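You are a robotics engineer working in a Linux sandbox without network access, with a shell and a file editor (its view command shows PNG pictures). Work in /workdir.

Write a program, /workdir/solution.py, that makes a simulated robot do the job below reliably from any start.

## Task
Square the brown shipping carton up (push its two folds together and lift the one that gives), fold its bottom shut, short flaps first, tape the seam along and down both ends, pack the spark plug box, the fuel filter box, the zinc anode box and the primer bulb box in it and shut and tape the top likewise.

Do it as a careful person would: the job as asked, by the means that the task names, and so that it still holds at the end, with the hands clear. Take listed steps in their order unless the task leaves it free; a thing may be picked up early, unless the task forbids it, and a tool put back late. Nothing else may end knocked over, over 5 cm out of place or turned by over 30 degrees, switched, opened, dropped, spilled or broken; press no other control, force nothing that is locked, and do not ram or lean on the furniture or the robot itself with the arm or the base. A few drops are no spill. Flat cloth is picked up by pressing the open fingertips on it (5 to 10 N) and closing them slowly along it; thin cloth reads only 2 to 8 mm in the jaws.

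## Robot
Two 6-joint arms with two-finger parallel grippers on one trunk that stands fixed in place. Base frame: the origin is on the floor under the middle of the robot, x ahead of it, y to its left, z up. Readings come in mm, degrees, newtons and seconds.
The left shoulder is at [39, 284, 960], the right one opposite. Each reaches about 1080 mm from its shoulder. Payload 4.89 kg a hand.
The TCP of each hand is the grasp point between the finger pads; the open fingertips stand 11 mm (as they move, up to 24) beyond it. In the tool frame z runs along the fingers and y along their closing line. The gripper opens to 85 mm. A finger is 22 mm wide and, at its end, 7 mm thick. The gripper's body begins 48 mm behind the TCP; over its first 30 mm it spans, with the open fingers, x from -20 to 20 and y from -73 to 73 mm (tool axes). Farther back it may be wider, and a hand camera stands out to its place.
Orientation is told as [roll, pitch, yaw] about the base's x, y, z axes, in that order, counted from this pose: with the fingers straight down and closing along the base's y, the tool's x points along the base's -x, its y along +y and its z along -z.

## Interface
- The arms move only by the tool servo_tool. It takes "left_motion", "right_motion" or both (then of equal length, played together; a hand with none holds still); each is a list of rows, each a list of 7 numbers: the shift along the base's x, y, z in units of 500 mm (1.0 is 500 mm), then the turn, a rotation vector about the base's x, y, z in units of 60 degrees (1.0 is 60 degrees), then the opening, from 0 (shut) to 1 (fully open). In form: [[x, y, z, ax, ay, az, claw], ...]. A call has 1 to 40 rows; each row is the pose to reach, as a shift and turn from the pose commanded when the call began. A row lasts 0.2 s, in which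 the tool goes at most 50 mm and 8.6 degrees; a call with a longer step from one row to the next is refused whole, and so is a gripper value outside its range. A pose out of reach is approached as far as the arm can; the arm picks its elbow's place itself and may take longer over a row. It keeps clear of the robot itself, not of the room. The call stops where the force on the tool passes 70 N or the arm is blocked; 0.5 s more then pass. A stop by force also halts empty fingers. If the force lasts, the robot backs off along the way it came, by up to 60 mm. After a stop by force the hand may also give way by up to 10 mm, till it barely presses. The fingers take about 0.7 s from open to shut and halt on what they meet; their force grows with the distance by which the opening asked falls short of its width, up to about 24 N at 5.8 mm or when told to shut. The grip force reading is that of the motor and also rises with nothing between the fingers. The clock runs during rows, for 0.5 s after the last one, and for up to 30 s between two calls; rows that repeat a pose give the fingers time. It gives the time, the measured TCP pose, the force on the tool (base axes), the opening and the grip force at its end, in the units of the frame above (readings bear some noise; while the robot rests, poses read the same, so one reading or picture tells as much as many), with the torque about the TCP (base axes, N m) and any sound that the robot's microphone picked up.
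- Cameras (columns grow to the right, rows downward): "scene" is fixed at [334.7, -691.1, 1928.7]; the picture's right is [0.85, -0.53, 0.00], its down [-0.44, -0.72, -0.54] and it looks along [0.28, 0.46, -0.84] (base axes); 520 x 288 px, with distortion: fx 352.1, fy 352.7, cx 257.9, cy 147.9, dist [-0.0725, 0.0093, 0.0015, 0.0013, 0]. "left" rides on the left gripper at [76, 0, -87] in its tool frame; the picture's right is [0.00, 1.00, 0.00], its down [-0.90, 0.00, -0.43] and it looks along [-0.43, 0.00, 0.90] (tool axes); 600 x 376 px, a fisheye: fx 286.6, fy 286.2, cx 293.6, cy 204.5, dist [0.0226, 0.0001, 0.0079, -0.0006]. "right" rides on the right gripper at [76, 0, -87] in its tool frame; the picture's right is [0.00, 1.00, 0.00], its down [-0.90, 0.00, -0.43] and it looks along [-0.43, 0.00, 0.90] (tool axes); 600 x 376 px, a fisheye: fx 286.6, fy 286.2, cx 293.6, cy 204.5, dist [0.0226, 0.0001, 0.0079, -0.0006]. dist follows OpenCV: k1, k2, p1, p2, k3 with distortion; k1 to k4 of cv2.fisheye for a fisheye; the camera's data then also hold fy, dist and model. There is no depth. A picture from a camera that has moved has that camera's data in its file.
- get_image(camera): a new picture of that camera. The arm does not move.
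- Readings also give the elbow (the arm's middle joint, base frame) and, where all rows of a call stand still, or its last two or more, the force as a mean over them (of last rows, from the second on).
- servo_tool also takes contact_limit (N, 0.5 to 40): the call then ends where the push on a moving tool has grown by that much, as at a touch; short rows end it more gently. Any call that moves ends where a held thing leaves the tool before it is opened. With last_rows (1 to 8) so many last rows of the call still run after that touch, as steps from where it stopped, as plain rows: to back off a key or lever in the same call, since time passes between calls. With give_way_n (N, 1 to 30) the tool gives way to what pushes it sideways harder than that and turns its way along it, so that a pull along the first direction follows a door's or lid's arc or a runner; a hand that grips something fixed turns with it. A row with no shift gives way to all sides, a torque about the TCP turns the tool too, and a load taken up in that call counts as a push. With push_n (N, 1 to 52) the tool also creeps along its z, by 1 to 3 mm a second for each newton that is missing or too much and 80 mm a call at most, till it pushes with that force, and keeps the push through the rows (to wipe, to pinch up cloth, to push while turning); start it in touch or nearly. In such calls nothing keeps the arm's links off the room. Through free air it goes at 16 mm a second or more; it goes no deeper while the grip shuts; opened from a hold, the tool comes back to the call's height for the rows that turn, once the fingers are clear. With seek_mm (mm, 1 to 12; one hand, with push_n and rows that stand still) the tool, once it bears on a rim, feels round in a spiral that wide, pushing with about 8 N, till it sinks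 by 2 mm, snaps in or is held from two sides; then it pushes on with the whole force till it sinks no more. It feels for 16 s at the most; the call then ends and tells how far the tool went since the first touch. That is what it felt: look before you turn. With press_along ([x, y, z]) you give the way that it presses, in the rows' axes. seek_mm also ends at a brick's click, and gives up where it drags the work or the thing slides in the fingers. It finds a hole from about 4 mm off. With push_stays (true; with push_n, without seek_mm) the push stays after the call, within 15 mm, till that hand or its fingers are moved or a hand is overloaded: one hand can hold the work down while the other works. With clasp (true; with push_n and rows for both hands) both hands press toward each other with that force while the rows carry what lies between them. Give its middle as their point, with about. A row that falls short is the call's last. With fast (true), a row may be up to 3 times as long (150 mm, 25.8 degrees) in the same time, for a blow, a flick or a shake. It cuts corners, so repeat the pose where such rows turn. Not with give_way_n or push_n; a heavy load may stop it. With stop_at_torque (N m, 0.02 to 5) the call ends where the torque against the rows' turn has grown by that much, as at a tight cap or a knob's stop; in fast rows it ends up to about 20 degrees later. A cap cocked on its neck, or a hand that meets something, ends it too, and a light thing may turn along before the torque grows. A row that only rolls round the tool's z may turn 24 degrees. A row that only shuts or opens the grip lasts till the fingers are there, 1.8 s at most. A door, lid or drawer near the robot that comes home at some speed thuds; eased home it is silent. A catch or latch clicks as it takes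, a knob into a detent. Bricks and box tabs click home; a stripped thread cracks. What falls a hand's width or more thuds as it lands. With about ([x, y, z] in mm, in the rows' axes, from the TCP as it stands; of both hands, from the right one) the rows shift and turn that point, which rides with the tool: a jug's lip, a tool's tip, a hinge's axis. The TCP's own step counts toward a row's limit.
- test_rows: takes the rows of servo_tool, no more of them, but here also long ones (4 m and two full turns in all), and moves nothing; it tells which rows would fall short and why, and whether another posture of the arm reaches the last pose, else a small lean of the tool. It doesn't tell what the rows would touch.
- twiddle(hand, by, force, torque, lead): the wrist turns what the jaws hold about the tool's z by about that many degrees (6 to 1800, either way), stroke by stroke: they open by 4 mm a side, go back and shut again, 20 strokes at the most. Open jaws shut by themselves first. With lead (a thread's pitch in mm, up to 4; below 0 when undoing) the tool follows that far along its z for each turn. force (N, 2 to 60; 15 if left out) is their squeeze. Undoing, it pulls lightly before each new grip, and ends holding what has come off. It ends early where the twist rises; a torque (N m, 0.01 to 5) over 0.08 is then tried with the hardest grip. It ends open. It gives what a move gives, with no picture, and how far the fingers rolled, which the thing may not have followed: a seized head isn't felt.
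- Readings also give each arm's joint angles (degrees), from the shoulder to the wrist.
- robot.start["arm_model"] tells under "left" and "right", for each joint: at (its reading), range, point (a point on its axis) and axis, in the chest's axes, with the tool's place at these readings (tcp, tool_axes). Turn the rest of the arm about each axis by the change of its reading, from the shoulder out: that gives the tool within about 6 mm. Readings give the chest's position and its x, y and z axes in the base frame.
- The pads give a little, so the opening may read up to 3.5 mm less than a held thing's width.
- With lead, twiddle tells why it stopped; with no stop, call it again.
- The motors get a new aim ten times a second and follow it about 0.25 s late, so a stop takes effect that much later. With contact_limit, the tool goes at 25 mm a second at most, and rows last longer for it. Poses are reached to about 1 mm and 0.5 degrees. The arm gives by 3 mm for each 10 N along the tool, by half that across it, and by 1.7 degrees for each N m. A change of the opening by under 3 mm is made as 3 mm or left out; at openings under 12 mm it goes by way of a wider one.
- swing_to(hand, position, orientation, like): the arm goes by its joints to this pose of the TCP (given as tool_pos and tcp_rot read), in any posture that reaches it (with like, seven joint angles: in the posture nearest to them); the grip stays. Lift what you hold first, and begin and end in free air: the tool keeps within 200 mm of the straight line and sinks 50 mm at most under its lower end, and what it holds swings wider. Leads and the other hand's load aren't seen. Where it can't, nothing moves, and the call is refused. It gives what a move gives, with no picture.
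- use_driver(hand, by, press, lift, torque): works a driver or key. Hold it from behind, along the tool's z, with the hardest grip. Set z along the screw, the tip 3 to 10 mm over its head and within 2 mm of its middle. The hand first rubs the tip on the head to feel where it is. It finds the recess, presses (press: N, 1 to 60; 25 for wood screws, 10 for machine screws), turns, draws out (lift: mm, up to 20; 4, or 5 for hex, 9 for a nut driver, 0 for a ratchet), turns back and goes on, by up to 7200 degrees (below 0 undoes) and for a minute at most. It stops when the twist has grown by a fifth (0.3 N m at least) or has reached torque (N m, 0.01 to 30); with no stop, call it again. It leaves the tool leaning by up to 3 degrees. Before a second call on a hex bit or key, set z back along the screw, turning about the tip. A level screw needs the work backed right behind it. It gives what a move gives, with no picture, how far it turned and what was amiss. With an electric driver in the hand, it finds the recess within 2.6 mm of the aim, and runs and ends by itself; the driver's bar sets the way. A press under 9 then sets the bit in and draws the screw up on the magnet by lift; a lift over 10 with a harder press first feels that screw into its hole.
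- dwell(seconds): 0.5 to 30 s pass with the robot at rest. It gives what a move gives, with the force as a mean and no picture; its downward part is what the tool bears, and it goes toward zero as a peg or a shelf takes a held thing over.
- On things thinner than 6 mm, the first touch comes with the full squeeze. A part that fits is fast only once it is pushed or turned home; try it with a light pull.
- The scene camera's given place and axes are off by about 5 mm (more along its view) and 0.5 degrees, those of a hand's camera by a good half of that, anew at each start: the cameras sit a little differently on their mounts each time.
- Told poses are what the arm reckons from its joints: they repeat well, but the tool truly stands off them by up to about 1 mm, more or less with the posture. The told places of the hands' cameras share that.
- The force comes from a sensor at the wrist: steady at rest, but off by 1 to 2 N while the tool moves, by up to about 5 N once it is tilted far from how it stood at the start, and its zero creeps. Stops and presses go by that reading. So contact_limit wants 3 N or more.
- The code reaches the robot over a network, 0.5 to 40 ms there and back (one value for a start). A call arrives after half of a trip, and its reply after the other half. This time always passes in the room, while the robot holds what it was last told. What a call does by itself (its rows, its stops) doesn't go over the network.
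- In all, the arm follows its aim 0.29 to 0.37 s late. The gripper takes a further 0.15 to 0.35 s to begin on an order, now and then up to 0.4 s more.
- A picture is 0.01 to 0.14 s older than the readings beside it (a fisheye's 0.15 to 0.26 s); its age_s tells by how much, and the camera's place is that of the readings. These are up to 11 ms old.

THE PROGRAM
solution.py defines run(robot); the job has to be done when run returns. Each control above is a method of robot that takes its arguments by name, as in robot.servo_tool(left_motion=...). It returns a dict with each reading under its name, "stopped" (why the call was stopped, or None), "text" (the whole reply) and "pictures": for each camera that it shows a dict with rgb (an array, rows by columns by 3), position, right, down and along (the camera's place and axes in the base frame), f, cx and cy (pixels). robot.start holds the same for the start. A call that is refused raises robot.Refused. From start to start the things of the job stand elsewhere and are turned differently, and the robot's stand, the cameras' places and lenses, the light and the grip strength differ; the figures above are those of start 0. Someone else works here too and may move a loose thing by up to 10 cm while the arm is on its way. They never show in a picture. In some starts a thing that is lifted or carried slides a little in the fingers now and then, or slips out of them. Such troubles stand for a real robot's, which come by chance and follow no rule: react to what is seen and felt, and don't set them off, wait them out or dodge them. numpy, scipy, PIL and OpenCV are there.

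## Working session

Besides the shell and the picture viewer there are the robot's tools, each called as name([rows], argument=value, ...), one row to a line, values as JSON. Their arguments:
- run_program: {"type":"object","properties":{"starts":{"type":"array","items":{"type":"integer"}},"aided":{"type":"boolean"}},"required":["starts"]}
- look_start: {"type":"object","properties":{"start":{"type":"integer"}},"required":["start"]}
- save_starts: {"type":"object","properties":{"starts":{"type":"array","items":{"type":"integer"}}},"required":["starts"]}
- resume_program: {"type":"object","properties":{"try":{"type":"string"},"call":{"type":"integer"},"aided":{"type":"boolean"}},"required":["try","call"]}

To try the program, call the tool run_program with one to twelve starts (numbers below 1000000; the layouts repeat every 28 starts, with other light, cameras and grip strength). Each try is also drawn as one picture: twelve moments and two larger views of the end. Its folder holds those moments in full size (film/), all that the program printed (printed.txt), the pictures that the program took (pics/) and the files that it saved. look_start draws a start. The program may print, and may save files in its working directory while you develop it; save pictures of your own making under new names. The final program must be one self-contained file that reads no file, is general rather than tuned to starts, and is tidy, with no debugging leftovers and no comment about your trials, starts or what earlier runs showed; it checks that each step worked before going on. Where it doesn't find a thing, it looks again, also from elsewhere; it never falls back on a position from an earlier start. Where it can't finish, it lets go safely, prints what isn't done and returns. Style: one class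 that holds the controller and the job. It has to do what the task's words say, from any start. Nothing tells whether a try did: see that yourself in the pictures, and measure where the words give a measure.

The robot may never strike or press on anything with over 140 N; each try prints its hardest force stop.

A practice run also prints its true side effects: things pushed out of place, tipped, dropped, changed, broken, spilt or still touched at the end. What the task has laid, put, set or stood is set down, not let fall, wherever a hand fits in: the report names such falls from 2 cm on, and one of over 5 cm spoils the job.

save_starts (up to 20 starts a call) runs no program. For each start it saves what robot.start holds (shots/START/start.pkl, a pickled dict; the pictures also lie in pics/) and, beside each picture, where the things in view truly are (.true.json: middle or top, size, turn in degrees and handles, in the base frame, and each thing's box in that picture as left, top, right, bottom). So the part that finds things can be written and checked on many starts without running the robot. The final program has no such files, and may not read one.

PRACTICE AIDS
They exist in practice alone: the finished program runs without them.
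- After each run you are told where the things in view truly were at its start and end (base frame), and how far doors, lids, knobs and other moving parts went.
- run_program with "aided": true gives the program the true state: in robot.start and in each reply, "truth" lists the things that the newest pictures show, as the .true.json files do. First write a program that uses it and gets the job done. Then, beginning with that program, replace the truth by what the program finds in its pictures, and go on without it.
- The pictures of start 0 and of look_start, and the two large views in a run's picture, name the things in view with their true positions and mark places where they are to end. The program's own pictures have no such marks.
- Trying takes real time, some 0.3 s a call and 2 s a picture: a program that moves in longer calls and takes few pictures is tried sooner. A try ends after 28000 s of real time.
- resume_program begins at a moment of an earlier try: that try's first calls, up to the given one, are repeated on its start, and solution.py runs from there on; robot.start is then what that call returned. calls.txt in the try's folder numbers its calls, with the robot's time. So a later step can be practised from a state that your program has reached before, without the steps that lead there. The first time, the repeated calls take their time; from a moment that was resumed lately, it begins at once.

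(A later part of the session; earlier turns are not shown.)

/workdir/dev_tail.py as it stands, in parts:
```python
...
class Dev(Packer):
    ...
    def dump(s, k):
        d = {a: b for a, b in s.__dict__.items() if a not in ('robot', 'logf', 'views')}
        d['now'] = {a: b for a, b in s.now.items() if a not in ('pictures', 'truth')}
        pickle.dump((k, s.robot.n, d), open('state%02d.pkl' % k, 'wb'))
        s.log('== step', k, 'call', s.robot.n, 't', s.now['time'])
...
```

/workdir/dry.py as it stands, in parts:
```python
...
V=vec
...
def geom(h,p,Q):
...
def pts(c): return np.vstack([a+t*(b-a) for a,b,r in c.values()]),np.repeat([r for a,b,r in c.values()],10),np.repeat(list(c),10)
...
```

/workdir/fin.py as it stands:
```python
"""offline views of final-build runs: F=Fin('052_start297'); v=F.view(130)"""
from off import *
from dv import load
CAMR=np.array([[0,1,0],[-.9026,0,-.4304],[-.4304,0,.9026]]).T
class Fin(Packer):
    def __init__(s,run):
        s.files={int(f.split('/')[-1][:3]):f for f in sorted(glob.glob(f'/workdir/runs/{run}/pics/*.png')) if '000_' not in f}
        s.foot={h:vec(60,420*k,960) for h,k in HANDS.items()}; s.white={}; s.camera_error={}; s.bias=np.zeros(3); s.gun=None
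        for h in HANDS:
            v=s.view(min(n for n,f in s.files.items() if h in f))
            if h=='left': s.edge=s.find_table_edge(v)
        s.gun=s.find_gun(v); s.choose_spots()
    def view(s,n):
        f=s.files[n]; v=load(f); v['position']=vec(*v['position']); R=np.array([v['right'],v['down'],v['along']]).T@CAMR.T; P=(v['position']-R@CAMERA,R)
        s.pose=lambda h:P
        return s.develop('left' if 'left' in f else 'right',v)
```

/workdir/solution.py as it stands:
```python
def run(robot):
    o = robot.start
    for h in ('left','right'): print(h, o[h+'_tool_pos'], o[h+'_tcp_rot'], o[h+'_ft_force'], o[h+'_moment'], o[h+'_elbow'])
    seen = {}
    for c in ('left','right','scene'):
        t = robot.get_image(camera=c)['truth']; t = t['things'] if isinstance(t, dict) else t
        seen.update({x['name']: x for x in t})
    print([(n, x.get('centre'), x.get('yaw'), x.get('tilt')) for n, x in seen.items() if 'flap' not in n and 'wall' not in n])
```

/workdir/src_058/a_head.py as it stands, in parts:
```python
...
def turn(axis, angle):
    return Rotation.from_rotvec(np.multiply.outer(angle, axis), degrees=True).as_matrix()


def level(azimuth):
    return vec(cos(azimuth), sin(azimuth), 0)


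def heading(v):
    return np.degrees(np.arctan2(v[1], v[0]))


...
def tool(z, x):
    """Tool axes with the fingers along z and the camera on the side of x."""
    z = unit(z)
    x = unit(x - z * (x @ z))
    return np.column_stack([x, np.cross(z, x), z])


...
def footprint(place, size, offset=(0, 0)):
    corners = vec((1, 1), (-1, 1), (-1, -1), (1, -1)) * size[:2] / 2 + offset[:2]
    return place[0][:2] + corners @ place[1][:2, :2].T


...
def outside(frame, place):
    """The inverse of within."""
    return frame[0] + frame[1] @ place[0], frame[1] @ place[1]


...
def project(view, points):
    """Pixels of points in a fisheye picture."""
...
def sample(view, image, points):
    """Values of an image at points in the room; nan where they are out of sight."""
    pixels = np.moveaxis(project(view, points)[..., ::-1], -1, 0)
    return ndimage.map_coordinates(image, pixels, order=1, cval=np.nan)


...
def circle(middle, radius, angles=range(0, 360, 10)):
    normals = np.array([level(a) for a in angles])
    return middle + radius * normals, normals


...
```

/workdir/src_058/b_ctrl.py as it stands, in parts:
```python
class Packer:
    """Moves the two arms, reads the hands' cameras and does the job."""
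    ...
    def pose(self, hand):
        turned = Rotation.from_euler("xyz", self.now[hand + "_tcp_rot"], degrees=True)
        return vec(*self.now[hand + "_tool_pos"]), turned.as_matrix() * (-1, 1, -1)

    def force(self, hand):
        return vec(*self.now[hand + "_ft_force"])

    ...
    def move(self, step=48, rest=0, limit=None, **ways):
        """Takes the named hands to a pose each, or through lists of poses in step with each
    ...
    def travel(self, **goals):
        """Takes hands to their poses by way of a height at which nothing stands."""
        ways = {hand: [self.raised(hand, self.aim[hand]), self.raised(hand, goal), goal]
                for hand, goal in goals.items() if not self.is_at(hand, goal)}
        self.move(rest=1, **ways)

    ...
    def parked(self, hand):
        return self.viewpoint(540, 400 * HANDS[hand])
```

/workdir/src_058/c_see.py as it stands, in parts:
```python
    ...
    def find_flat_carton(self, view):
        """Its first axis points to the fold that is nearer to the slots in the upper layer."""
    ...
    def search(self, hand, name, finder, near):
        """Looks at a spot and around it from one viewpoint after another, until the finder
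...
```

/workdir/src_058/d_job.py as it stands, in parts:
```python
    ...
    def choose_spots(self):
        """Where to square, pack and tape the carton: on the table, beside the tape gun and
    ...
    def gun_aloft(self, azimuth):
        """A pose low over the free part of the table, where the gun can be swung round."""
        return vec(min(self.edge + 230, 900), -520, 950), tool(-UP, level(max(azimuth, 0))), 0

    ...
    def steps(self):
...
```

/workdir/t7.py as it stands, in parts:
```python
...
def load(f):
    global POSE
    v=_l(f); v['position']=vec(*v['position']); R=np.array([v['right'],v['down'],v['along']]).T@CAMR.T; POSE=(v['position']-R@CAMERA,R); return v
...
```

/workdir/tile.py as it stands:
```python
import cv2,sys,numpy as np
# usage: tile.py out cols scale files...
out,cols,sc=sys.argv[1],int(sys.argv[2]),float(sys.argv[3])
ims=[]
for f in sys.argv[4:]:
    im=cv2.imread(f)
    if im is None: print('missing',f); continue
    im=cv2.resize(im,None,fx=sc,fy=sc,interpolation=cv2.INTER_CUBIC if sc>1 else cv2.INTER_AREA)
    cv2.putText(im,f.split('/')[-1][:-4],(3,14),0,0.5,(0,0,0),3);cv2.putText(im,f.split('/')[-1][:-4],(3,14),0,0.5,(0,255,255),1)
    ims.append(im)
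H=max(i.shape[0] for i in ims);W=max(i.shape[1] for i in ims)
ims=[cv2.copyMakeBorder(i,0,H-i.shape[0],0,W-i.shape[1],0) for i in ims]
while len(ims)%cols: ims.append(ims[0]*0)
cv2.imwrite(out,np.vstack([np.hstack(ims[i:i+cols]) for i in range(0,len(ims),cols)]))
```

View /workdir/o.png

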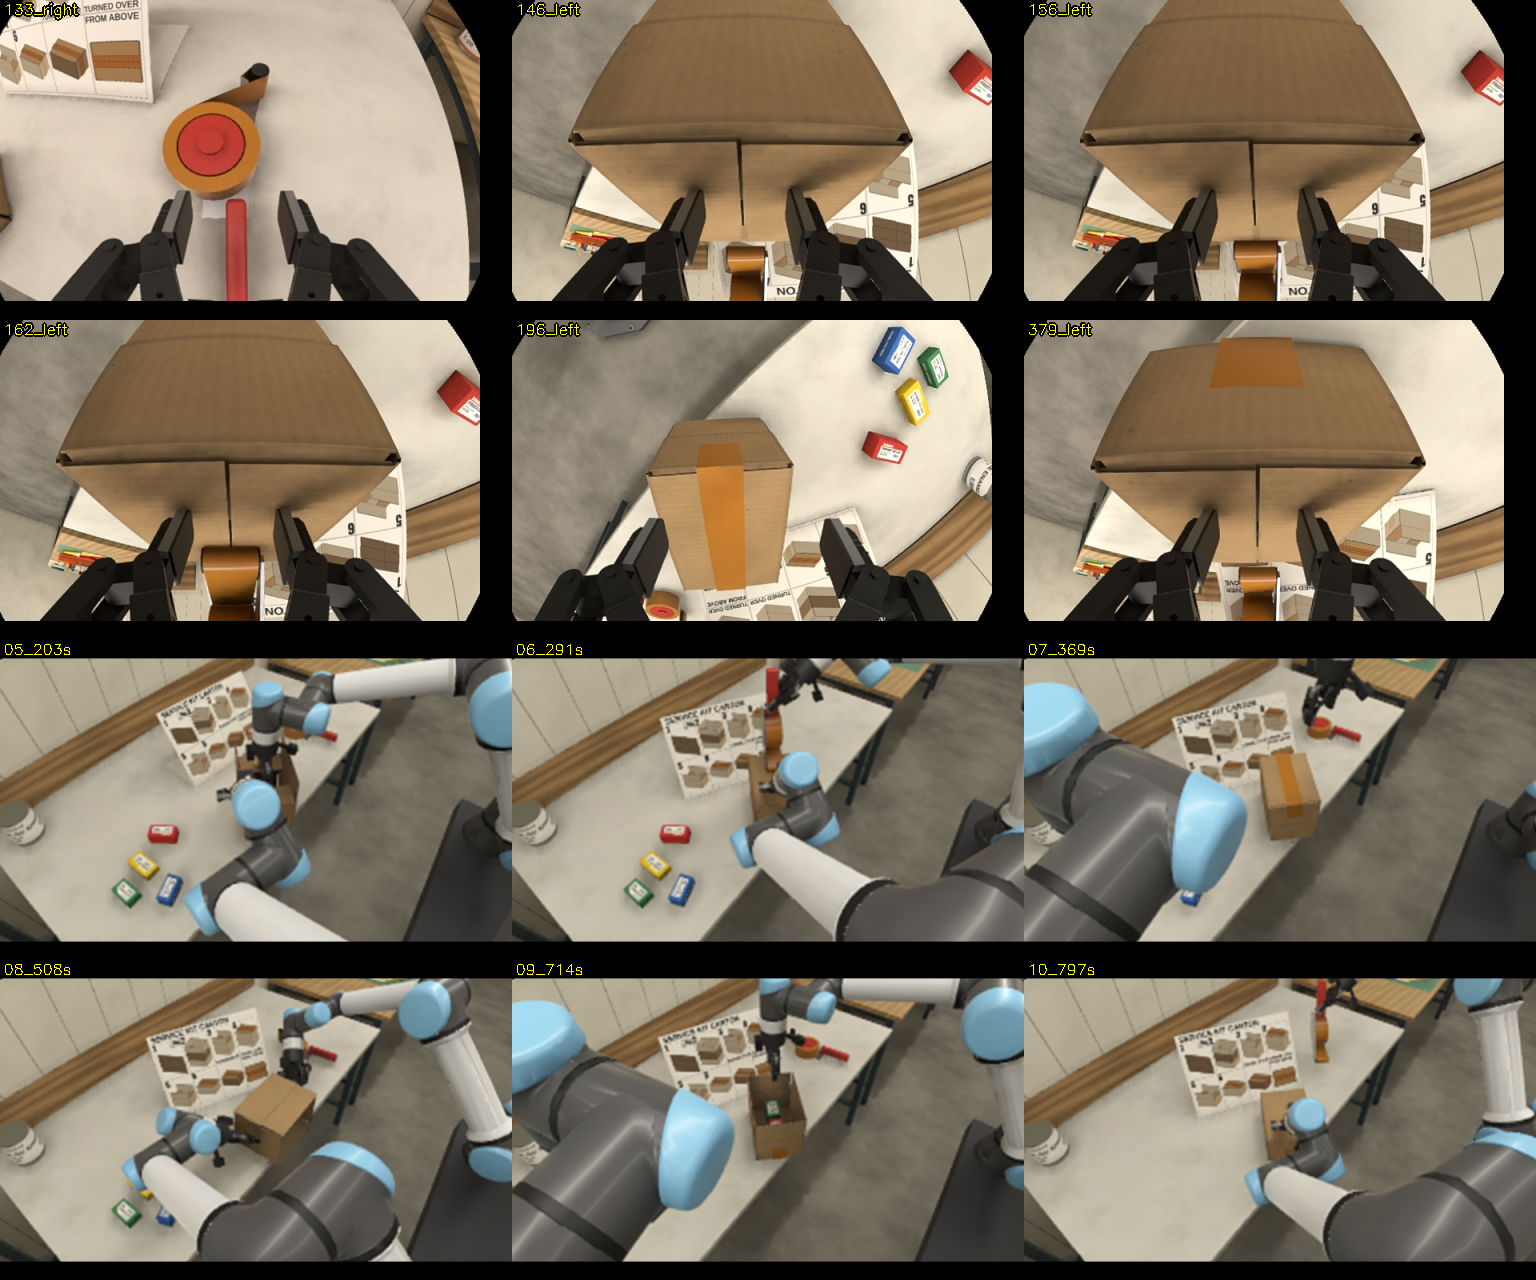

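```bash
cd /workdir && cat src/*.py > solution.py && cat >> solution.py <<'E'

def run(robot):
    import pickle
    class R:
        start = {**pickle.loads(__import__('base64').b64decode(START)), **robot.start}
        def __getattr__(s, n): return getattr(robot, n)
    s = Packer(R()); s.edge = 628.0; s.aim = {h: (*s.pose(h), 0 if h == 'right' else .58) for h in HANDS}
    s.held['right'] = 1
    def show(tag):
        seen = {}
        for c in ('right', 'scene'):
            t = robot.get_image(camera=c)['truth']; t = t['things'] if isinstance(t, dict) else t
            seen.update({x['name']: x for x in t})
        print(tag, s.pose('right')[0].round(), s.force('right'), [(n[:6], x.get('centre'), x.get('yaw')) for n, x in seen.items() if 'leaflet' in n or 'gun' in n])
    show('lifted')
    s.move(right=s.gun_aloft(6)); show('aloft')
    for a in (30, 60, 90, 120, 235):
        s.move(right=s.gun_aloft(a)); show(a)
E
python3 - <<'E'
import pickle,base64
d=pickle.load(open('/workdir/shots/2/start.pkl','rb'))
d={k:d[k] for k in ('arm_model','chest position')}
open('/workdir/solution.py','a').write(f"\nSTART='{base64.b64encode(pickle.dumps(d)).decode()}'\n")
E
sed -n 102,116p runs/059_start422/calls.txt | tr '\n' ';'
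```

```text
102 237.4 s get_image;103 243.6 s servo_tool;104 243.6 s get_image;105 244.7 s servo_tool;106 247.4 s servo_tool;107 249.2 s servo_tool;108 250.6 s servo_tool;109 252.5 s servo_tool;110 259.2 s servo_tool;111 262.4 s servo_tool;112 264.6 s servo_tool;113 266.6 s servo_tool;114 268.5 s servo_tool;115 270.9 s servo_tool;116 270.9 s get_image;
```

resume_program(try="059_start422", call=108, aided=true)

```text
start 422: the program ran to its end; ended at 262 s after 20 calls; force stops 0; side effects: kit carton back bottom is still touched; kit carton front bottom is still touched; kit tape gun is still touched; picture: runs/061_start422/film.png
truly, at the start (base frame, mm): brown shipping carton middle [740.0, -147.0, 742.0], turned -67.0 degrees; spark plug box middle [799.0, 163.0, 754.0], turned -113.0 degrees; brown shipping carton inside top [699.0, -165.0, 818.0], turned -67.0 degrees; fuel filter box middle [762.0, 292.0, 760.0], turned -69.0 degrees; zinc anode box middle [849.0, 45.0, 755.0], turned -157.0 degrees; primer bulb box middle [923.0, 169.0, 761.0], turned 35.0 degrees; brown shipping carton back bottom flap middle [718.0, -320.0, 751.0], turned to 0.0 degrees (shut 90.0, open 0.0); brown shipping carton back wall middle [799.0, -285.0, 751.0], turned to 178.0 degrees (shut 90.0, open 0.0); brown shipping carton front bottom flap middle [659.0, -182.0, 742.0], turned to 0.0 degrees (shut 90.0, open 0.0); brown shipping carton left bottom flap middle [648.0, -149.0, 748.0], turned to 0.0 degrees (shut 90.0, open 0.0); brown shipping carton left wall middle [726.0, -115.0, 748.0], turned to 2.0 degrees (shut 90.0, open 0.0); brown shipping carton back top flap middle [881.0, -250.0, 751.0], turned to 0.0 degrees (shut 90.0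, open 0.0); brown shipping carton front top flap middle [822.0, -112.0, 742.0], turned to 0.0 degrees (shut 90.0, open 0.0); brown shipping carton left top flap middle [804.0, -81.0, 748.0], turned to 0.0 degrees (shut 90.0, open 0.0); red tape gun middle [841.0, -593.0, 769.0], turned 6.0 degrees; carton leaflet middle [1073.0, -277.0, 873.0], turned -96.0 degrees
truly, at the end (base frame, mm): brown shipping carton middle [665.0, -167.0, 866.0], turned -45.0 degrees; spark plug box middle [891.0, 285.0, 754.0], turned 0.0 degrees; brown shipping carton inside top [719.0, -113.0, 911.0], turned -45.0 degrees; fuel filter box middle [762.0, 292.0, 760.0], turned -69.0 degrees; zinc anode box middle [861.0, 375.0, 755.0], turned 0.0 degrees; primer bulb box middle [923.0, 169.0, 761.0], turned 35.0 degrees; brown shipping carton left bottom flap middle [668.0, -62.0, 913.0], turned to 89.7 degrees (shut 90.0, open 0.0); brown shipping carton front bottom flap middle [692.0, -141.0, 917.0], turned to 90.0 degrees (shut 90.0, open 0.0); brown shipping carton back bottom flap middle [748.0, -87.0, 917.0], turned to 90.0 degrees (shut 90.0, open 0.0); red tape gun middle [850.0, -562.0, 909.0], turned -125.0 degrees; brown shipping carton left wall middle [641.0, -35.0, 866.0], turned to 89.2 degrees (shut 90.0, open 0.0); brown shipping carton back wall middle [775.0, -60.0, 866.0], turned to 90.8 degrees (shut 90.0, open 0.0); brown shipping carton right bottom flap middle [772.0, -166.0, 913.0], turned to 89.7 degrees (shut 90.0, open 0.0); brown shipping carton left top flap middle [641.0, -35.0, 781.0], turned to 0.3 degrees (shut 90.0, open 0.0); brown shipping carton front top flap middle [666.0, -167.0, 778.0], turned to 1.5 degrees (shut 90.0, open 0.0); brown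 shipping carton back top flap middle [775.0, -60.0, 778.0], turned to 0.2 degrees (shut 90.0, open 0.0)
truly, parts that move: brown shipping carton back bottom flap turns from 90 (shut) to 0 (open) degrees: 0 at the start, -0.3 to 90.3 on the way, 90 at the end; brown shipping carton back wall turns from 90 (shut) to 0 (open) degrees: 178 at the start, 45 to 178 on the way, 90.8 at the end; brown shipping carton front bottom flap turns from 90 (shut) to 0 (open) degrees: 0 at the start, 0 to 90 on the way, 90 at the end; brown shipping carton left bottom flap turns from 90 (shut) to 0 (open) degrees: 0 at the start, 0 to 93 on the way, 89.7 at the end; brown shipping carton left wall turns from 90 (shut) to 0 (open) degrees: 2 at the start, 2 to 135 on the way, 89.2 at the end; brown shipping carton back top flap turns from 90 (shut) to 0 (open) degrees: 0 at the start, -1.5 to 0.9 on the way, 0.2 at the end; brown shipping carton front top flap turns from 90 (shut) to 0 (open) degrees: 0 at the start, -0.2 to 2.7 on the way, 1.5 at the end; brown shipping carton left top flap turns from 90 (shut) to 0 (open) degrees: 0 at the start, 0 to 0.4 on the way, 0.3 at the end
lifted [ 786. -616.  819.] [-2.2 -1.6 -3.2] [('red ta', [841.0, -593.0, 819.0], 5.0)]
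aloft [ 857. -520.  951.] [-0.2 -0.6 -3.9] [('red ta', [895.0, -498.0, 910.0], 7.0)]
30 [ 858. -520.  950.] [-0.4 -1.4 -3.5] [('red ta', [884.0, -485.0, 909.0], 29.0)]
60 [ 858. -520.  950.] [-0.1 -0.8 -4. ] [('red ta', [863.0, -477.0, 909.0], 60.0)]
90 [ 858. -520.  950.] [ 0.  -1.  -3.9] [('red ta', [841.0, -481.0, 909.0], 90.0)]
120 [ 858. -520.  950.] [ 0.  -0.8 -3.8] [('red ta', [823.0, -494.0, 909.0], 120.0)]
235 [ 858. -520.  950.] [ 0.  -1.1 -3.9] [('red ta', [850.0, -562.0, 909.0], -125.0)]
```

```bash
cd /workdir/runs/061_start422/pics && ls *.png | tr '\n' ' ' && python3 /workdir/tile.py /workdir/o.png 4 0.75 $(ls *_scene.png | tail -7) $(ls *_right.png | tail -7 | head -5)
```

```text
139_right.png 140_scene.png 142_right.png 143_scene.png 145_right.png 146_scene.png 148_right.png 149_scene.png 151_right.png 152_scene.png 154_right.png 155_scene.png 157_right.png 158_scene.png 
```

View /workdir/o.png

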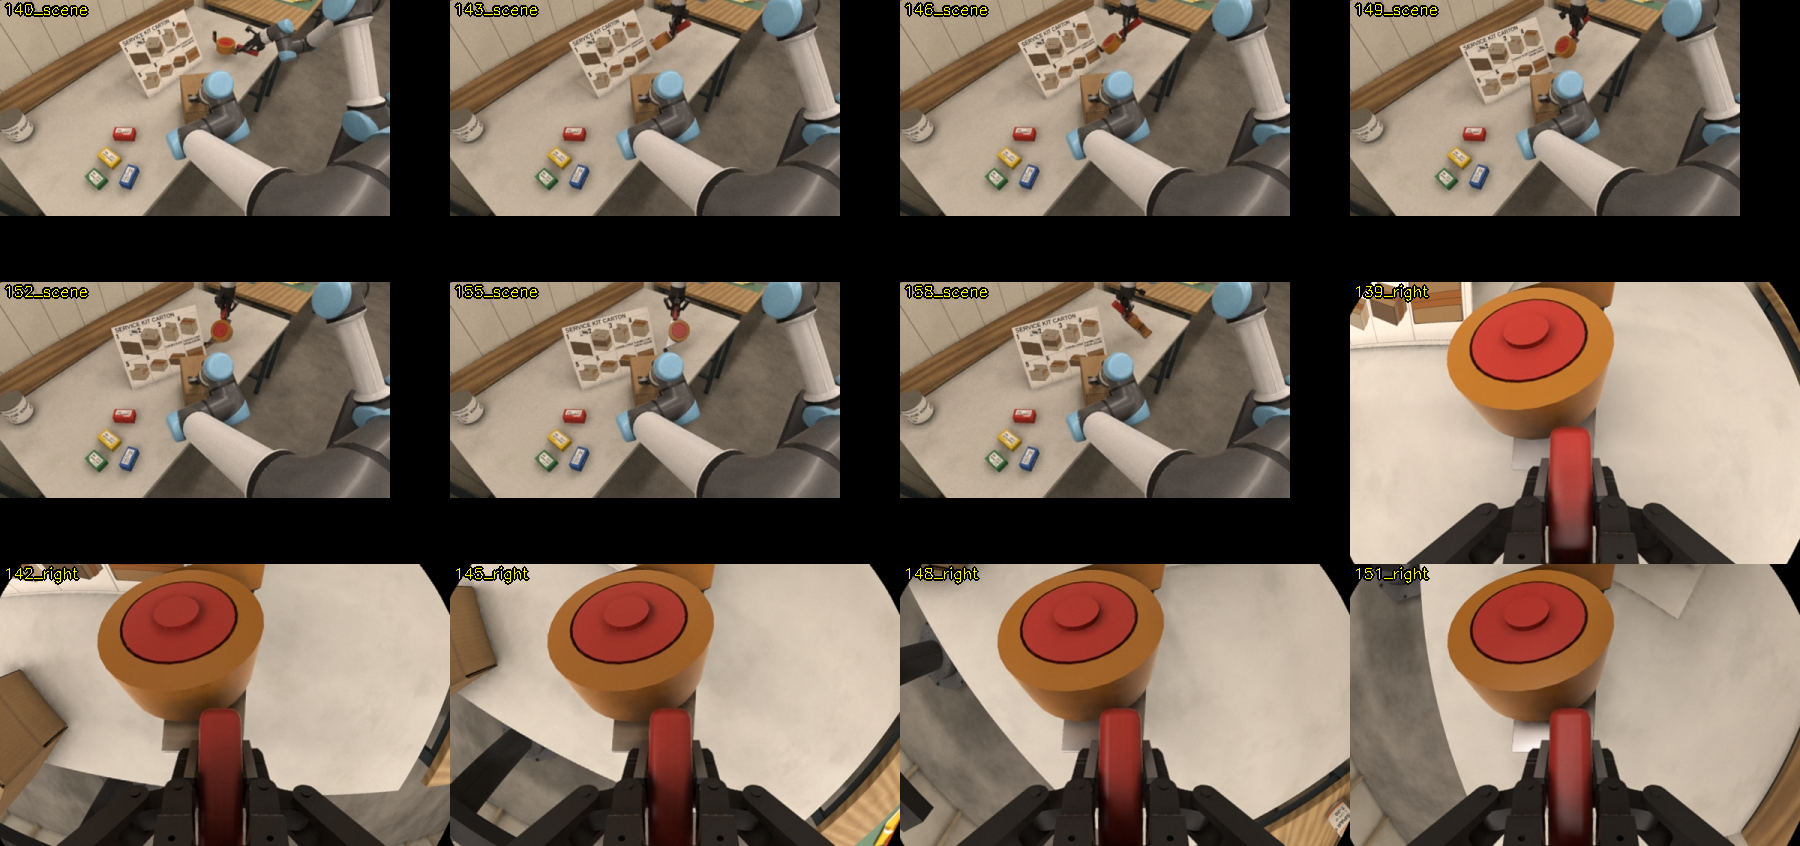

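```bash
cd /workdir; cat dv.py | head -20; ls runs | sed 's/.*start//' | sort -n | uniq | tr '\n' ' '; grep -h -o '.\{0,30\}leaflet.\{0,200\}' runs/016_start20/printed.txt | head -1; cat > t32.py <<'E'
from fin import *
s=Fin('059_start422'); v=s.view(39)
place=(vec(1073,-277,740),turn(UP,-96))
ims=[]
for n in (3,39,55):
    v=s.view(n); im=cv2.resize(v['rgb'][:,:,::-1],None,fx=2,fy=2)
    for p in ((-210,-96.5,0),(210,-96.5,0),(-210,96.5,0),(210,96.5,0),(-210,30,265),(210,30,265)):
        q=project(v,place[0]+place[1]@p); cv2.circle(im,(int(2*q[0]),int(2*q[1])),3,(0,255,0),-1)
    ims.append(im[250:,200:1000])
cv2.imwrite('o.png',np.vstack(ims[:2]))
E
python3 t32.py
```

```text
import json,glob,cv2,pickle,numpy as np
def load(f):
    p=json.load(open(f[:-4]+'.json')); p['rgb']=cv2.imread(f)[:,:,::-1].copy(); return p
def truth(k):
    T={}
    for f in glob.glob(f'/workdir/shots/{k%28}/pics/*.true.json'):
        t=json.load(open(f))
        for x in (t['things'] if isinstance(t,dict) else t): T[x['name']]=x
    return T
0 1 2 3 4 5 6 7 8 9 10 13 19 20 21 22 23 24 26 27 290 291 292 294 295 296 297 298 299 302 304 305 420 421 422 423 424 425 426 427 428 429 430 431 rton right top flap', 'carton leaflet']
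```

View /workdir/o.png

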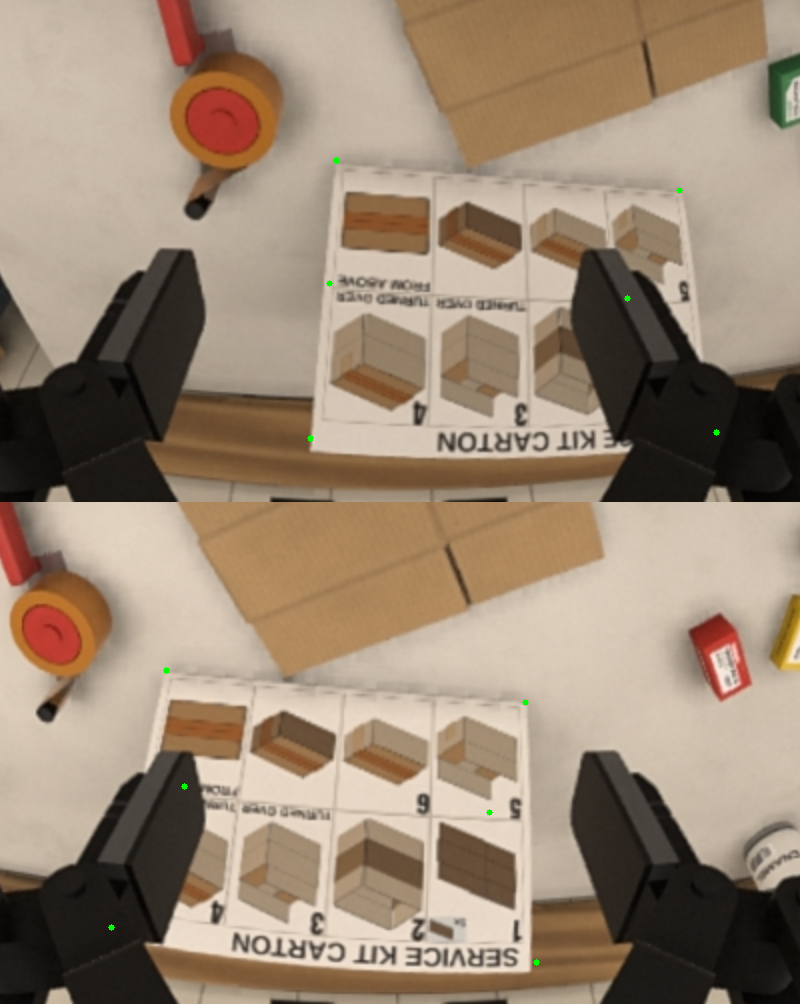

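```bash
cd /workdir && cat > leaf.py <<'E'
"""offline leaflet pose in runs: python3 leaf.py RUN..."""
from off import *
from dv import load
import sys,os
from scipy.optimize import minimize
def face(k):
    u,t=np.meshgrid(np.arange(-204,205,k),np.arange(0.02,0.99,k/297))
    return np.stack([u,-94+t*142,t*265],-1)
def grey(v,sig):
    g=v['rgb'].astype(float); return cv2.GaussianBlur(np.log(g[...,2]+10),(0,0),sig), cv2.dilate((g.max(2)<0.3*np.percentile(g.max(2),70)).astype(np.uint8),np.ones((7,7))).astype(float)
def ld(f):
    v=load(f); v['position']=vec(*v['position']); return v
def grab(v,g,p,F):
    W=vec(p[0],p[1],740)+F@turn(UP,p[2]).T; a=sample(v,g[0],W); a[sample(v,g[1],W)>0.1]=np.nan; return a
TEX={}
for k,sig in ((24,3),(8,1)):
    vs=[ld(f'runs/059_start422/pics/{n:03d}_right.png') for n in (3,39,55)]
    TEX[k]=np.nanmean([(lambda a:a-np.nanmedian(a))(grab(v,grey(v,sig),(1073,-277,-96),face(k))) for v in vs],0)
def ncc(a,b):
    m=np.isfinite(a)&np.isfinite(b)
    if m.mean()<0.25: return -1
    a=a[m]-a[m].mean(); b=b[m]-b[m].mean(); return a@b/np.sqrt(a@a*(b@b)+1e-9)*min(1,m.mean()/0.5)**0.5
def fit(v,p0=None):
    g=grey(v,3); F=face(24)
    c=[(x,y,a) for x in range(960,1300,25) for y in range(-520,200,25) for a in (-110,-95,-80)] if p0 is None else [p0+(dx,dy,0) for dx in range(-75,76,25) for dy in range(-75,76,25)]
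    c=sorted(c,key=lambda p:-ncc(grab(v,g,p,F),TEX[24]))[:4]; best=[]
    g2=grey(v,1); F2=face(8)
    for p in c:
        p=vec(*p)
        for gg,FF,k,st in ((g,F,24,15),(g2,F2,8,5)):
            r=minimize(lambda p:-ncc(grab(v,gg,p,FF),TEX[k]),p,method='Nelder-Mead',options=dict(initial_simplex=[p,p+(st,0,0),p+(0,st,0),p+(0,0,st/3)],xatol=.5,fatol=1e-3)); p=r.x
        best.append((-r.fun,p))
    return max(best,key=lambda b:b[0])
if __name__=='__main__':
  R={}
  for a in sys.argv[1:]:
    for d in sorted(glob.glob(f'runs/{a}*/')):
        fs=[f for f in sorted(glob.glob(d+'pics/*_right.png')) if '000_' not in f]
        vs=[v for v in map(ld,fs) if v['position'][2]>1250]
        if not vs: continue
        f0,p0=max((fit(v) for v in vs[:2]),key=lambda b:b[0]); f1,p1=max((fit(v,p0) for v in vs[-3:]),key=lambda b:b[0])
        st=int(d[:-1].split('start')[1]); print(st%28,os.path.basename(d[:-1]),p0.round(),round(f0,2),'moved',(p1-p0).round(),round(f1,2),flush=True)
E
python3 -W ignore leaf.py 059 > l1.txt & python3 -W ignore leaf.py 052 058 > l2.txt; wait; sort -n l1.txt l2.txt
```

```text
0 059_start420 [1135. -150. -103.] 0.98 moved [-1.  0.  0.] 1.0
1 059_start421 [1209. -120.  -81.] 0.99 moved [-0. -0.  0.] 0.99
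2 059_start422 [1073. -277.  -96.] 1.0 moved [-47.  66. -18.] 0.99
3 059_start423 [1227. -176.  -75.] 0.98 moved [2. 0. 0.] 0.99
4 058_start4 [1234. -261.  -98.] 0.99 moved [-4. -0.  0.] 0.99
4 059_start424 [1241. -266.  -98.] 0.95 moved [ 0. -4.  1.] 0.98
5 059_start425 [1109. -276.  -84.] 0.97 moved [-1. -2.  0.] 0.97
6 059_start426 [1260. -265.  -91.] 0.99 moved [-3. -0.  0.] 0.99
7 059_start427 [1160. -269.  -90.] 0.99 moved [-1. -0.  0.] 0.99
8 059_start428 [1243. -197.  -89.] 0.99 moved [-2. -1.  0.] 0.99
9 059_start429 [1268. -178.  -90.] 0.98 moved [-1. -0.  0.] 0.99
10 052_start290 [1183.  -60.  -86.] 0.98 moved [ 0.  0. -0.] 0.99
10 059_start430 [1196.  -53.  -86.] 0.93 moved [-1. -3.  0.] 0.95
11 052_start291 [1208. -123.  -91.] 0.99 moved [-1. -1.  0.] 0.99
11 059_start431 [1214. -120.  -90.] 0.99 moved [0. 1. 0.] 0.99
12 052_start292 [1243. -206.  -96.] 0.99 moved [ 1. -1.  0.] 0.99
14 052_start294 [1261. -340. -103.] 0.98 moved [-1. -0. -0.] 0.96
15 052_start295 [1210. -167.  -91.] 0.99 moved [-1.  1.  0.] 0.99
16 052_start296 [1185. -263.  -81.] 0.98 moved [ 3. -2.  0.] 0.99
17 052_start297 [1208.  -95.  -90.] 0.99 moved [-2. -1.  0.] 0.99
17 058_start297 [1207.  -95.  -90.] 0.99 moved [ 0.  0. -0.] 0.99
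18 052_start298 [1147. -156.  -77.] 0.98 moved [-1. -1.  0.] 0.99
19 052_start299 [1080. -395.  -89.] 0.98 moved [-1.  2.  1.] 0.97
22 052_start302 [1151. -160.  -83.] 0.99 moved [ 0. -1.  0.] 0.99
22 058_start22 [1151. -159.  -84.] 0.99 moved [ 0. -1. -0.] 0.99
22 058_start302 [1151. -160.  -83.] 0.99 moved [ 0. -1.  0.] 0.99
24 052_start304 [1216. -269.  -90.] 0.99 moved [-0. -0. -0.] 0.99
25 052_start305 [1129. -314.  -96.] 0.99 moved [-0. -1.  1.] 0.98
26 058_start26 [1185. -173. -100.] 0.99 moved [ 1. -1.  0.] 0.99
27 058_start27 [1202.  -17.  -80.] 0.97 moved [-0.  0.  0.] 0.99
```

```bash
cd /workdir && ls -d runs/*start13 runs/*start20 runs/*start21 runs/*start23 | tr '\n' ' '; cat dry.py; cat t13.py
```

```text
runs/005_start20 runs/006_start20 runs/007_start20 runs/008_start20 runs/009_start20 runs/010_start20 runs/011_start20 runs/012_start20 runs/013_start20 runs/014_start20 runs/015_start20 runs/016_start20 runs/017_start20 runs/018_start20 runs/019_start20 runs/020_start20 runs/021_start20 runs/022_start20 runs/023_start20 runs/024_start20 runs/025_start20 runs/026_start20 runs/027_start20 runs/028_start13 runs/028_start23 runs/029_start20 runs/030_start20 runs/031_start20 runs/032_start20 runs/033_start20 runs/034_start20 runs/035_start20 runs/036_start20 runs/037_start20 runs/038_start20 runs/039_start13 runs/039_start21 runs/039_start23 runs/042_start13 runs/042_start21 runs/042_start23 runs/043_start21 runs/044_start21 runs/045_start21 runs/046_start13 runs/046_start21 runs/046_start23 runs/047_start21 runs/047_start23 runs/048_start21 runs/048_start23 runs/049_start21 runs/049_start23 runs/050_start21 runs/050_start23 runs/051_start21 """kinematic dry run of the program's steps"""
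import glob,pickle,numpy as np,collections,traceback,sys
src=''.join(open(f).read() for f in sorted(glob.glob('/workdir/src/*.py'))).replace('raise RuntimeError(','str(')
exec(compile(src,'prog','exec'))
np.set_printoptions(precision=1,suppress=True,linewidth=200)
V=vec
ST=pickle.load(open('/workdir/shots/20/start.pkl','rb'))
def geom(h,p,Q):
    s=HANDS[h]; foot=V(60,420*s,960); z=Q[:,2]; w3=p-242*z; r=w3-foot
    n=level(heading(r)+90+s*np.degrees(np.arcsin(min(1,134/np.hypot(*r[:2]))))); f=np.cross(n,UP)
    c=np.cross(z,n); d=unit(c); w2=w3-100*d; a,b=(w2-foot)@f,(w2-foot)[2]; D=np.hypot(a,b)
    ang=np.arctan2(b,a)+np.arccos(np.clip((D*D+425**2-392**2)/(2*425*D),-1,1))
    m=s*n; el=foot+425*(f*np.cos(ang)+UP*np.sin(ang))-7*m; w1=w2+127*m; j2=foot-138*m; eu=el-131*m
    caps={'sh':(foot,j2-20*m,60),'up':(j2,eu,52),'el':(eu-20*m,el,58),'fo':(el,w1,40),'w1':(w1+10*m,w2,42),'w2':(w2-20*d,w3,42),'w3':(w3-20*z,p-90*z,42),
      'cam':(p+Q@(40,0,-95),p+Q@(76,0,-95),28),'fin':(p-60*z,p-10*z,20)}
    roll=heading(n@Q[:,1::-1])
    return caps,817-D,roll,np.degrees(np.arcsin(min(1,np.linalg.norm(c))))
t=np.linspace(0,1,10)[:,None]
def pts(c): return np.vstack([a+t*(b-a) for a,b,r in c.values()]),np.repeat([r for a,b,r in c.values()],10),np.repeat(list(c),10)
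def clear(L,R):
    (a,ra,na),(b,rb,nb)=pts(L),pts(R); D=np.linalg.norm(a[:,None]-b[None],axis=2)-ra[:,None]-rb[None]
    i,j=np.unravel_index(D.argmin(),D.shape); return round(D[i,j]),str(na[i]),str(nb[j])
class Dry(Packer):
    def __init__(s):
        class R: start=ST
        Packer.__init__(s,R); s.reset(); s.edge=600
    def reset(s): s.worst=(999,); s.slack={h:(999,) for h in HANDS}; s.wr=(0,); s.sing=(90,); s.minx=(999,)
    def pose(s,h): return s.aim[h][:2] if hasattr(s,'aim') else Packer.pose(s,h)
    def send(s,rows,limit):
        f=sys._getframe()
        while f.f_code.co_filename!='prog' or f.f_code.co_name in('move','nudge','send',"roll","roll_on","sweep",'travel','lower','grip'): 
            f=f.f_back
            if f is None: break
        where=f'{f.f_code.co_name[:5]}:{f.f_lineno}' if f else ''
        for k,row in enumerate(rows):
            s.aim.update(row)
            if k%2==0 or k==len(rows)-1:
                g={h:geom(h,*s.aim[h][:2]) for h in HANDS}
                for h in HANDS:
                    s.slack[h]=min(s.slack[h],(round(g[h][1]),where)); s.wr=max(s.wr,(round(abs(g[h][2])),h[0],where)); s.sing=min(s.sing,(round(g[h][3]),h[0],where))
                    s.minx=min(s.minx,(round(min(g[h][0][k][1][0] for k in('fo','w1','w2'))),h[0],where))
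                s.worst=min(s.worst,(*clear(g['left'][0],g['right'][0]),where))
    def press(s,*a): pass
    def lower(s,depth,*hands,**k): s.move(**{h:shifted(s.aim[h],-depth/2*UP) for h in hands}); return True
    def look(s,h): return None
    def find_carton(s,v): return s.carton
    def find_gun(s,v,*a): return s.gun
    def find_flat_carton(s,v): return s.flat
    def find_box(s,v,n): return s.boxes[n]
    def check_gun(s): return 1
    def is_taped(s,v,k): return 1
    def roll_on(s,*a): s.roll(*a)
    def report(s):
        j=lambda x:' '.join(map(str,x))
        r=f"clr {j(s.worst):26s} L {j(s.slack['left']):15s} R {j(s.slack['right']):15s} roll {j(s.wr):17s} sing {j(s.sing):16s} minx {j(s.minx)}"; s.reset(); return r
from dry import *
import dry,sys
for a in sys.argv[1:]:
    edge,gy=map(float,a.split(',')); az=ASKEW
    s=Dry(); s.edge=edge; s.gun=(V(edge+230,gy,769),turn(UP,10)); s.choose_spots(); s.shape=LYING; s.carton=(s.flat_spot[0]+(0,50,73.5),turn(UP,91))
    s.boxes={n:((V(700,300,760),turn(UP,0)),BOXES[n][1]) for n in BOXES}
    def pick(n): s.held['left']=(V(-12,0,5),np.diag([1,-1,-1])); s.travel(left=(V(700,300,840),tool(-UP,level(180)),0)); return True
    s.pick_box=pick
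    s.travel(left=s.parked('left'),right=s.parked('right')); s.reset(); print(a,s.spots)
    def sub(name):
        f=getattr(s,name)
        def g(): f(); print('     %-9s'%name[:9],s.report()[:112])
        setattr(s,name,g)
    for n in ('fold_shut','pick_gun','tape','put_gun_back','is_sealed'): sub(n)
    for k,(n,f) in enumerate(s.steps()):
        if k<3: continue
        f(); r=s.report()
        if k==14: s.fold_shut()
        if k in (4,6,9,10,15): print('  %2d %-9s'%(k,n[:9]),r[:112])
```

```bash
cd /workdir && python3 -W ignore leaf.py 046_start13 038_start20 051_start21 046_start23 > l3.txt; cat l3.txt; cat > lay.py <<'E'
from fin import *
import re
L={}
for l in open('l1.txt').readlines()+open('l2.txt').readlines()+open('l3.txt').readlines():
    k,run=l.split()[:2]; p=vec(*re.search(r'\[(.*?)\]',l)[1].split())
    if int(k) in L: continue
    s=Fin(run); v=s.view(min(n for n,f in s.files.items() if 'right' in f))
    flat=s.find_flat_carton(v)
    if flat is None: flat=s.flat_spot
    c=footprint((vec(*p[:2],0),turn(UP,p[2])),vec(420,193))[2:]
    L[int(k)]=dict(edge=s.edge,gun=s.gun,flat=flat,leaf=p)
for k in sorted(L):
    d=L[k]; p=d['leaf']; c=footprint((vec(*p[:2],0),turn(UP,p[2])),vec(420,193))
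    print(k,'edge',d['edge'],'gun',d['gun'][0][:2].round(),round(heading(d['gun'][1][:,0])),'front',c[2].round(),c[3].round(),'min-edge',round(c[:,0].min()-d['edge']),'back-edge',round(c[:,0].max()-d['edge']))
pickle.dump(L,open('layouts.pkl','wb'))
E
python3 -W ignore lay.py
```

```text
13 046_start13 [1146. -206.  -82.] 0.97 moved [ 0. -1.  0.] 0.97
20 038_start20 [1165. -120.  -91.] 0.99 moved [ 0. -1. -0.] 0.99
21 051_start21 [1343.  -89.  -92.] 0.8 moved [1. 2. 0.] 0.86
23 046_start23 [1201. -179.  -92.] 0.97 moved [-0.  2.  0.] 0.98
0 edge 580.0 gun [ 850. -610.] 11 front [1088.   76.] [ 994. -333.] min-edge 414 back-edge 696
1 edge 578.0 gun [ 832. -456.] 14 front [1081.   72.] [1147. -343.] min-edge 503 back-edge 759
2 edge 628.0 gun [ 838. -592.] 5 front [999. -58.] [ 955. -476.] min-edge 327 back-edge 563
3 edge 628.0 gun [ 927. -545.] 6 front [1079.    2.] [1188. -404.] min-edge 451 back-edge 747
4 edge 624.0 gun [ 839. -649.] 9 front [1175.  -45.] [1116. -461.] min-edge 492 back-edge 742
5 edge 576.0 gun [ 828. -671.] 21 front [991. -77.] [1035. -495.] min-edge 415 back-edge 651
6 edge 672.0 gun [ 890. -603.] 10 front [1167.  -53.] [1160. -473.] min-edge 488 back-edge 688
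7 edge 578.0 gun [ 793. -604.] 10 front [1064.  -59.] [1064. -479.] min-edge 486 back-edge 678
8 edge 580.0 gun [ 808. -562.] 23 front [1143.   11.] [1150. -409.] min-edge 563 back-edge 763
9 edge 726.0 gun [1007. -563.] 12 front [1172.   32.] [1172. -388.] min-edge 446 back-edge 638
10 edge 580.0 gun [ 888. -470.] 12 front [1085.  150.] [1114. -269.] min-edge 505 back-edge 727
11 edge 626.0 gun [ 841. -457.] 10 front [1118.   90.] [1118. -330.] min-edge 492 back-edge 684
12 edge 630.0 gun [ 849. -552.] 21 front [1169.   13.] [1125. -405.] min-edge 495 back-edge 731
13 edge 576.0 gun [ 843. -682.] -14 front [1021.  -11.] [1080. -427.] min-edge 445 back-edge 695
14 edge 630.0 gun [ 863. -638.] 12 front [1214. -114.] [1120. -523.] min-edge 490 back-edge 772
15 edge 626.0 gun [ 842. -504.] 10 front [1117.   45.] [1110. -375.] min-edge 484 back-edge 684
16 edge 578.0 gun [ 877. -630.] -2 front [1057.  -71.] [1123. -486.] min-edge 479 back-edge 735
17 edge 630.0 gun [ 867. -567.] 8 front [1112.  115.] [1112. -305.] min-edge 482 back-edge 674
18 edge 678.0 gun [ 993. -567.] 18 front [1006.   27.] [1100. -382.] min-edge 328 back-edge 610
19 edge 576.0 gun [ 760. -580.] 11 front [ 980. -187.] [ 987. -607.] min-edge 404 back-edge 604
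20 edge 580.0 gun [ 794. -454.] 10 front [1072.   92.] [1065. -328.] min-edge 485 back-edge 685
21 edge 674.0 gun [ 958. -482.] 28 front [1254.  124.] [1239. -296.] min-edge 565 back-edge 773
22 edge 626.0 gun [ 838. -505.] -11 front [1030.   37.] [1081. -380.] min-edge 404 back-edge 646
23 edge 580.0 gun [ 803. -429.] 36 front [1112.   34.] [1097. -386.] min-edge 517 back-edge 725
24 edge 626.0 gun [ 843. -605.] 9 front [1120.  -59.] [1120. -479.] min-edge 494 back-edge 686
25 edge 574.0 gun [ 784. -510.] 30 front [1055.  -95.] [1011. -513.] min-edge 437 back-edge 673
26 edge 576.0 gun [ 882. -634.] 16 front [1126.   51.] [1053. -363.] min-edge 477 back-edge 741
27 edge 626.0 gun [ 923. -457.] 5 front [1070.  173.] [1143. -241.] min-edge 444 back-edge 708
```

```bash
cd /workdir && cat > t33.py <<'E'
"""leaflet clearance in a dry run: t33.py LAYOUT..."""
from dry import *
import sys
LAY=pickle.load(open('layouts.pkl','rb'))
GP=np.array([(141,-50,z) for z in(-24,24)]+[(130,-24,z) for z in(-26,26)]+[(39,10,z) for z in(-10,10)]+[(-140,-18,0),(-80,-18,0)]); GR=np.array([12,12,8,8,52,52,18,18])
def dist(P,leaf):
    l=(P-vec(*leaf[:2],740))@turn(UP,leaf[2]); a=vec(-94,0); d=vec(142,265)
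    q=l[:,1:]-a; t=np.clip(q@d/(d@d),0,1); r=q-t[:,None]*d
    du=np.maximum(abs(l[:,0])-210,0); behind=(r[:,0]>0)&(du==0)&(t<1)
    return np.hypot(np.linalg.norm(r,axis=1),du)*np.where(behind,-1,1)
class D(Dry):
    def send(s,rows,limit):
        f=sys._getframe()
        while f and (f.f_code.co_filename!='prog' or f.f_code.co_name in('move','nudge','send',"roll","roll_on","sweep",'travel','lower','grip','search')): f=f.f_back
        where=f'{f.f_code.co_name[:8]}:{f.f_lineno}' if f else ''
        for row in rows:
            s.aim.update(row)
            for h in row:
                c=geom(h,*s.aim[h][:2])[0]; P,r,n=pts({k:c[k] for k in('w1','w2','w3','cam','fin')})
                if h=='right' and h in s.held:
                    g=outside(s.aim[h],s.held[h]); P=np.vstack([P,g[0]+GP@g[1].T]); r=np.r_[r,GR]; n=np.r_[n,['gun']*len(GP)]
                d=dist(P,s.leaf)-r; i=d.argmin(); key=where.split(':')[0]
                s.res[key]=min(s.res.get(key,(999,)),(round(d[i]),h[0]+str(n[i]),where))
def job(k):
    L=LAY[k]; s=D(); s.res={}; s.leaf=L['leaf']; s.edge=L['edge']; s.gun=L['gun']; s.choose_spots(); s.flat=s.flat_spot
    s.boxes={n:((V(700,300,760),turn(UP,0)),BOXES[n][1]) for n in BOXES}
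    def pick(n): s.held['left']=(V(-12,0,5),np.diag([1,-1,-1])); s.travel(left=(V(700,300,840),tool(-UP,level(180)),0)); return True
    s.pick_box=pick
    s.travel(left=s.parked('left'),right=s.parked('right'))
    s.shape=LYING; s.carton=(s.flat_spot[0]+(0,50,73.5),turn(UP,91))
    for i,(n,f) in enumerate(s.steps()):
        if i>=3: f()
    return s
if __name__=='__main__':
  for k in map(int,sys.argv[1:]):
    s=job(k); print(k,'x',s.spots[ASKEW][0],' | '.join('%d %s %s'%v for v in sorted(s.res.values())[:5] if v[0]<90),flush=True)
E
time (python3 -W ignore t33.py 2 18 19 5 0 22 25 9 > a.txt & python3 -W ignore t33.py 13 27 3 6 16 26 7 14 > b.txt; wait); cat a.txt b.txt
```

```text
2 x 725.0 -15 rgun pick_gun:1101 | -15 rgun put_gun_:1117 | 76 rcam carry:951 | 82 rgun tape:1255 | 84 rgun set_down:782
18 x 762.0 
19 x 725.0 50 rgun pick_gun:1100 | 50 rgun put_gun_:1117 | 73 rgun set_down:782 | 86 rcam carry:951 | 87 rgun tape:1255
5 x 725.0 
0 x 725.0 
22 x 725.0 
25 x 725.0 75 rgun pick_gun:1099 | 76 rgun set_down:782 | 80 rgun put_gun_:1118
9 x 805.0 
13 x 725.0 
27 x 725.0 
3 x 725.0 
6 x 756.0 
16 x 725.0 
26 x 725.0 
7 x 725.0 
14 x 725.0 
real	0m5.454s
user	0m10.688s
sys	0m0.070s
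```

```bash
cd /workdir && python3 - <<'E'
import glob,cv2,numpy as np
R=[]
for f in glob.glob('shots/*/pics/000_*.png'):
    if 'scene' in f: continue
    im=cv2.imread(f); R.append((int(np.percentile(im[...,1],75)),round((im[...,2]>250).mean(),2),f.split('/')[1],f[-9:-4]))
R.sort(); print(len(R),R[:5],R[-12:])
E
grep -h -A1 ' PIC ' runs/058_start26/log.txt | grep PIC | awk '{print $3,$4}' | sed 's/:[0-9]*//g' | sort | uniq -c
```

```text
136 [(129, np.float64(0.13), '21', 'right'), (137, np.float64(0.0), '6', 'right'), (144, np.float64(0.0), '127', 'right'), (146, np.float64(0.0), '126', 'right'), (155, np.float64(0.0), '129', 'right')] [(225, np.float64(0.0), '122', '_left'), (225, np.float64(0.01), '136', '_left'), (225, np.float64(0.01), '16', '_left'), (225, np.float64(0.2), '105', '_left'), (227, np.float64(0.17), '125', 'right'), (228, np.float64(0.28), '125', '_left'), (230, np.float64(0.07), '23', '_left'), (231, np.float64(0.01), '110', '_left'), (235, np.float64(0.12), '116', '_left'), (238, np.float64(0.26), '13', '_left'), (240, np.float64(0.3), '100', '_left'), (243, np.float64(0.28), '119', 'right')]
      8 ['left'] check_gun>check_gun
      3 ['left'] clear_table>pick_box
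      6 ['left'] find_boxes>search
      1 ['left'] go>survey
      2 ['left'] is_sealed><genexpr>
      5 ['left'] pack>pick_box
      2 ['right'] is_sealed><genexpr>
      3 ['right'] lay_ready>search
     12 ['right'] locate_carton>search
      2 ['right'] seal>fold_shut
      2 ['right'] seal>pick_gun
      1 ['right'] survey>search
```

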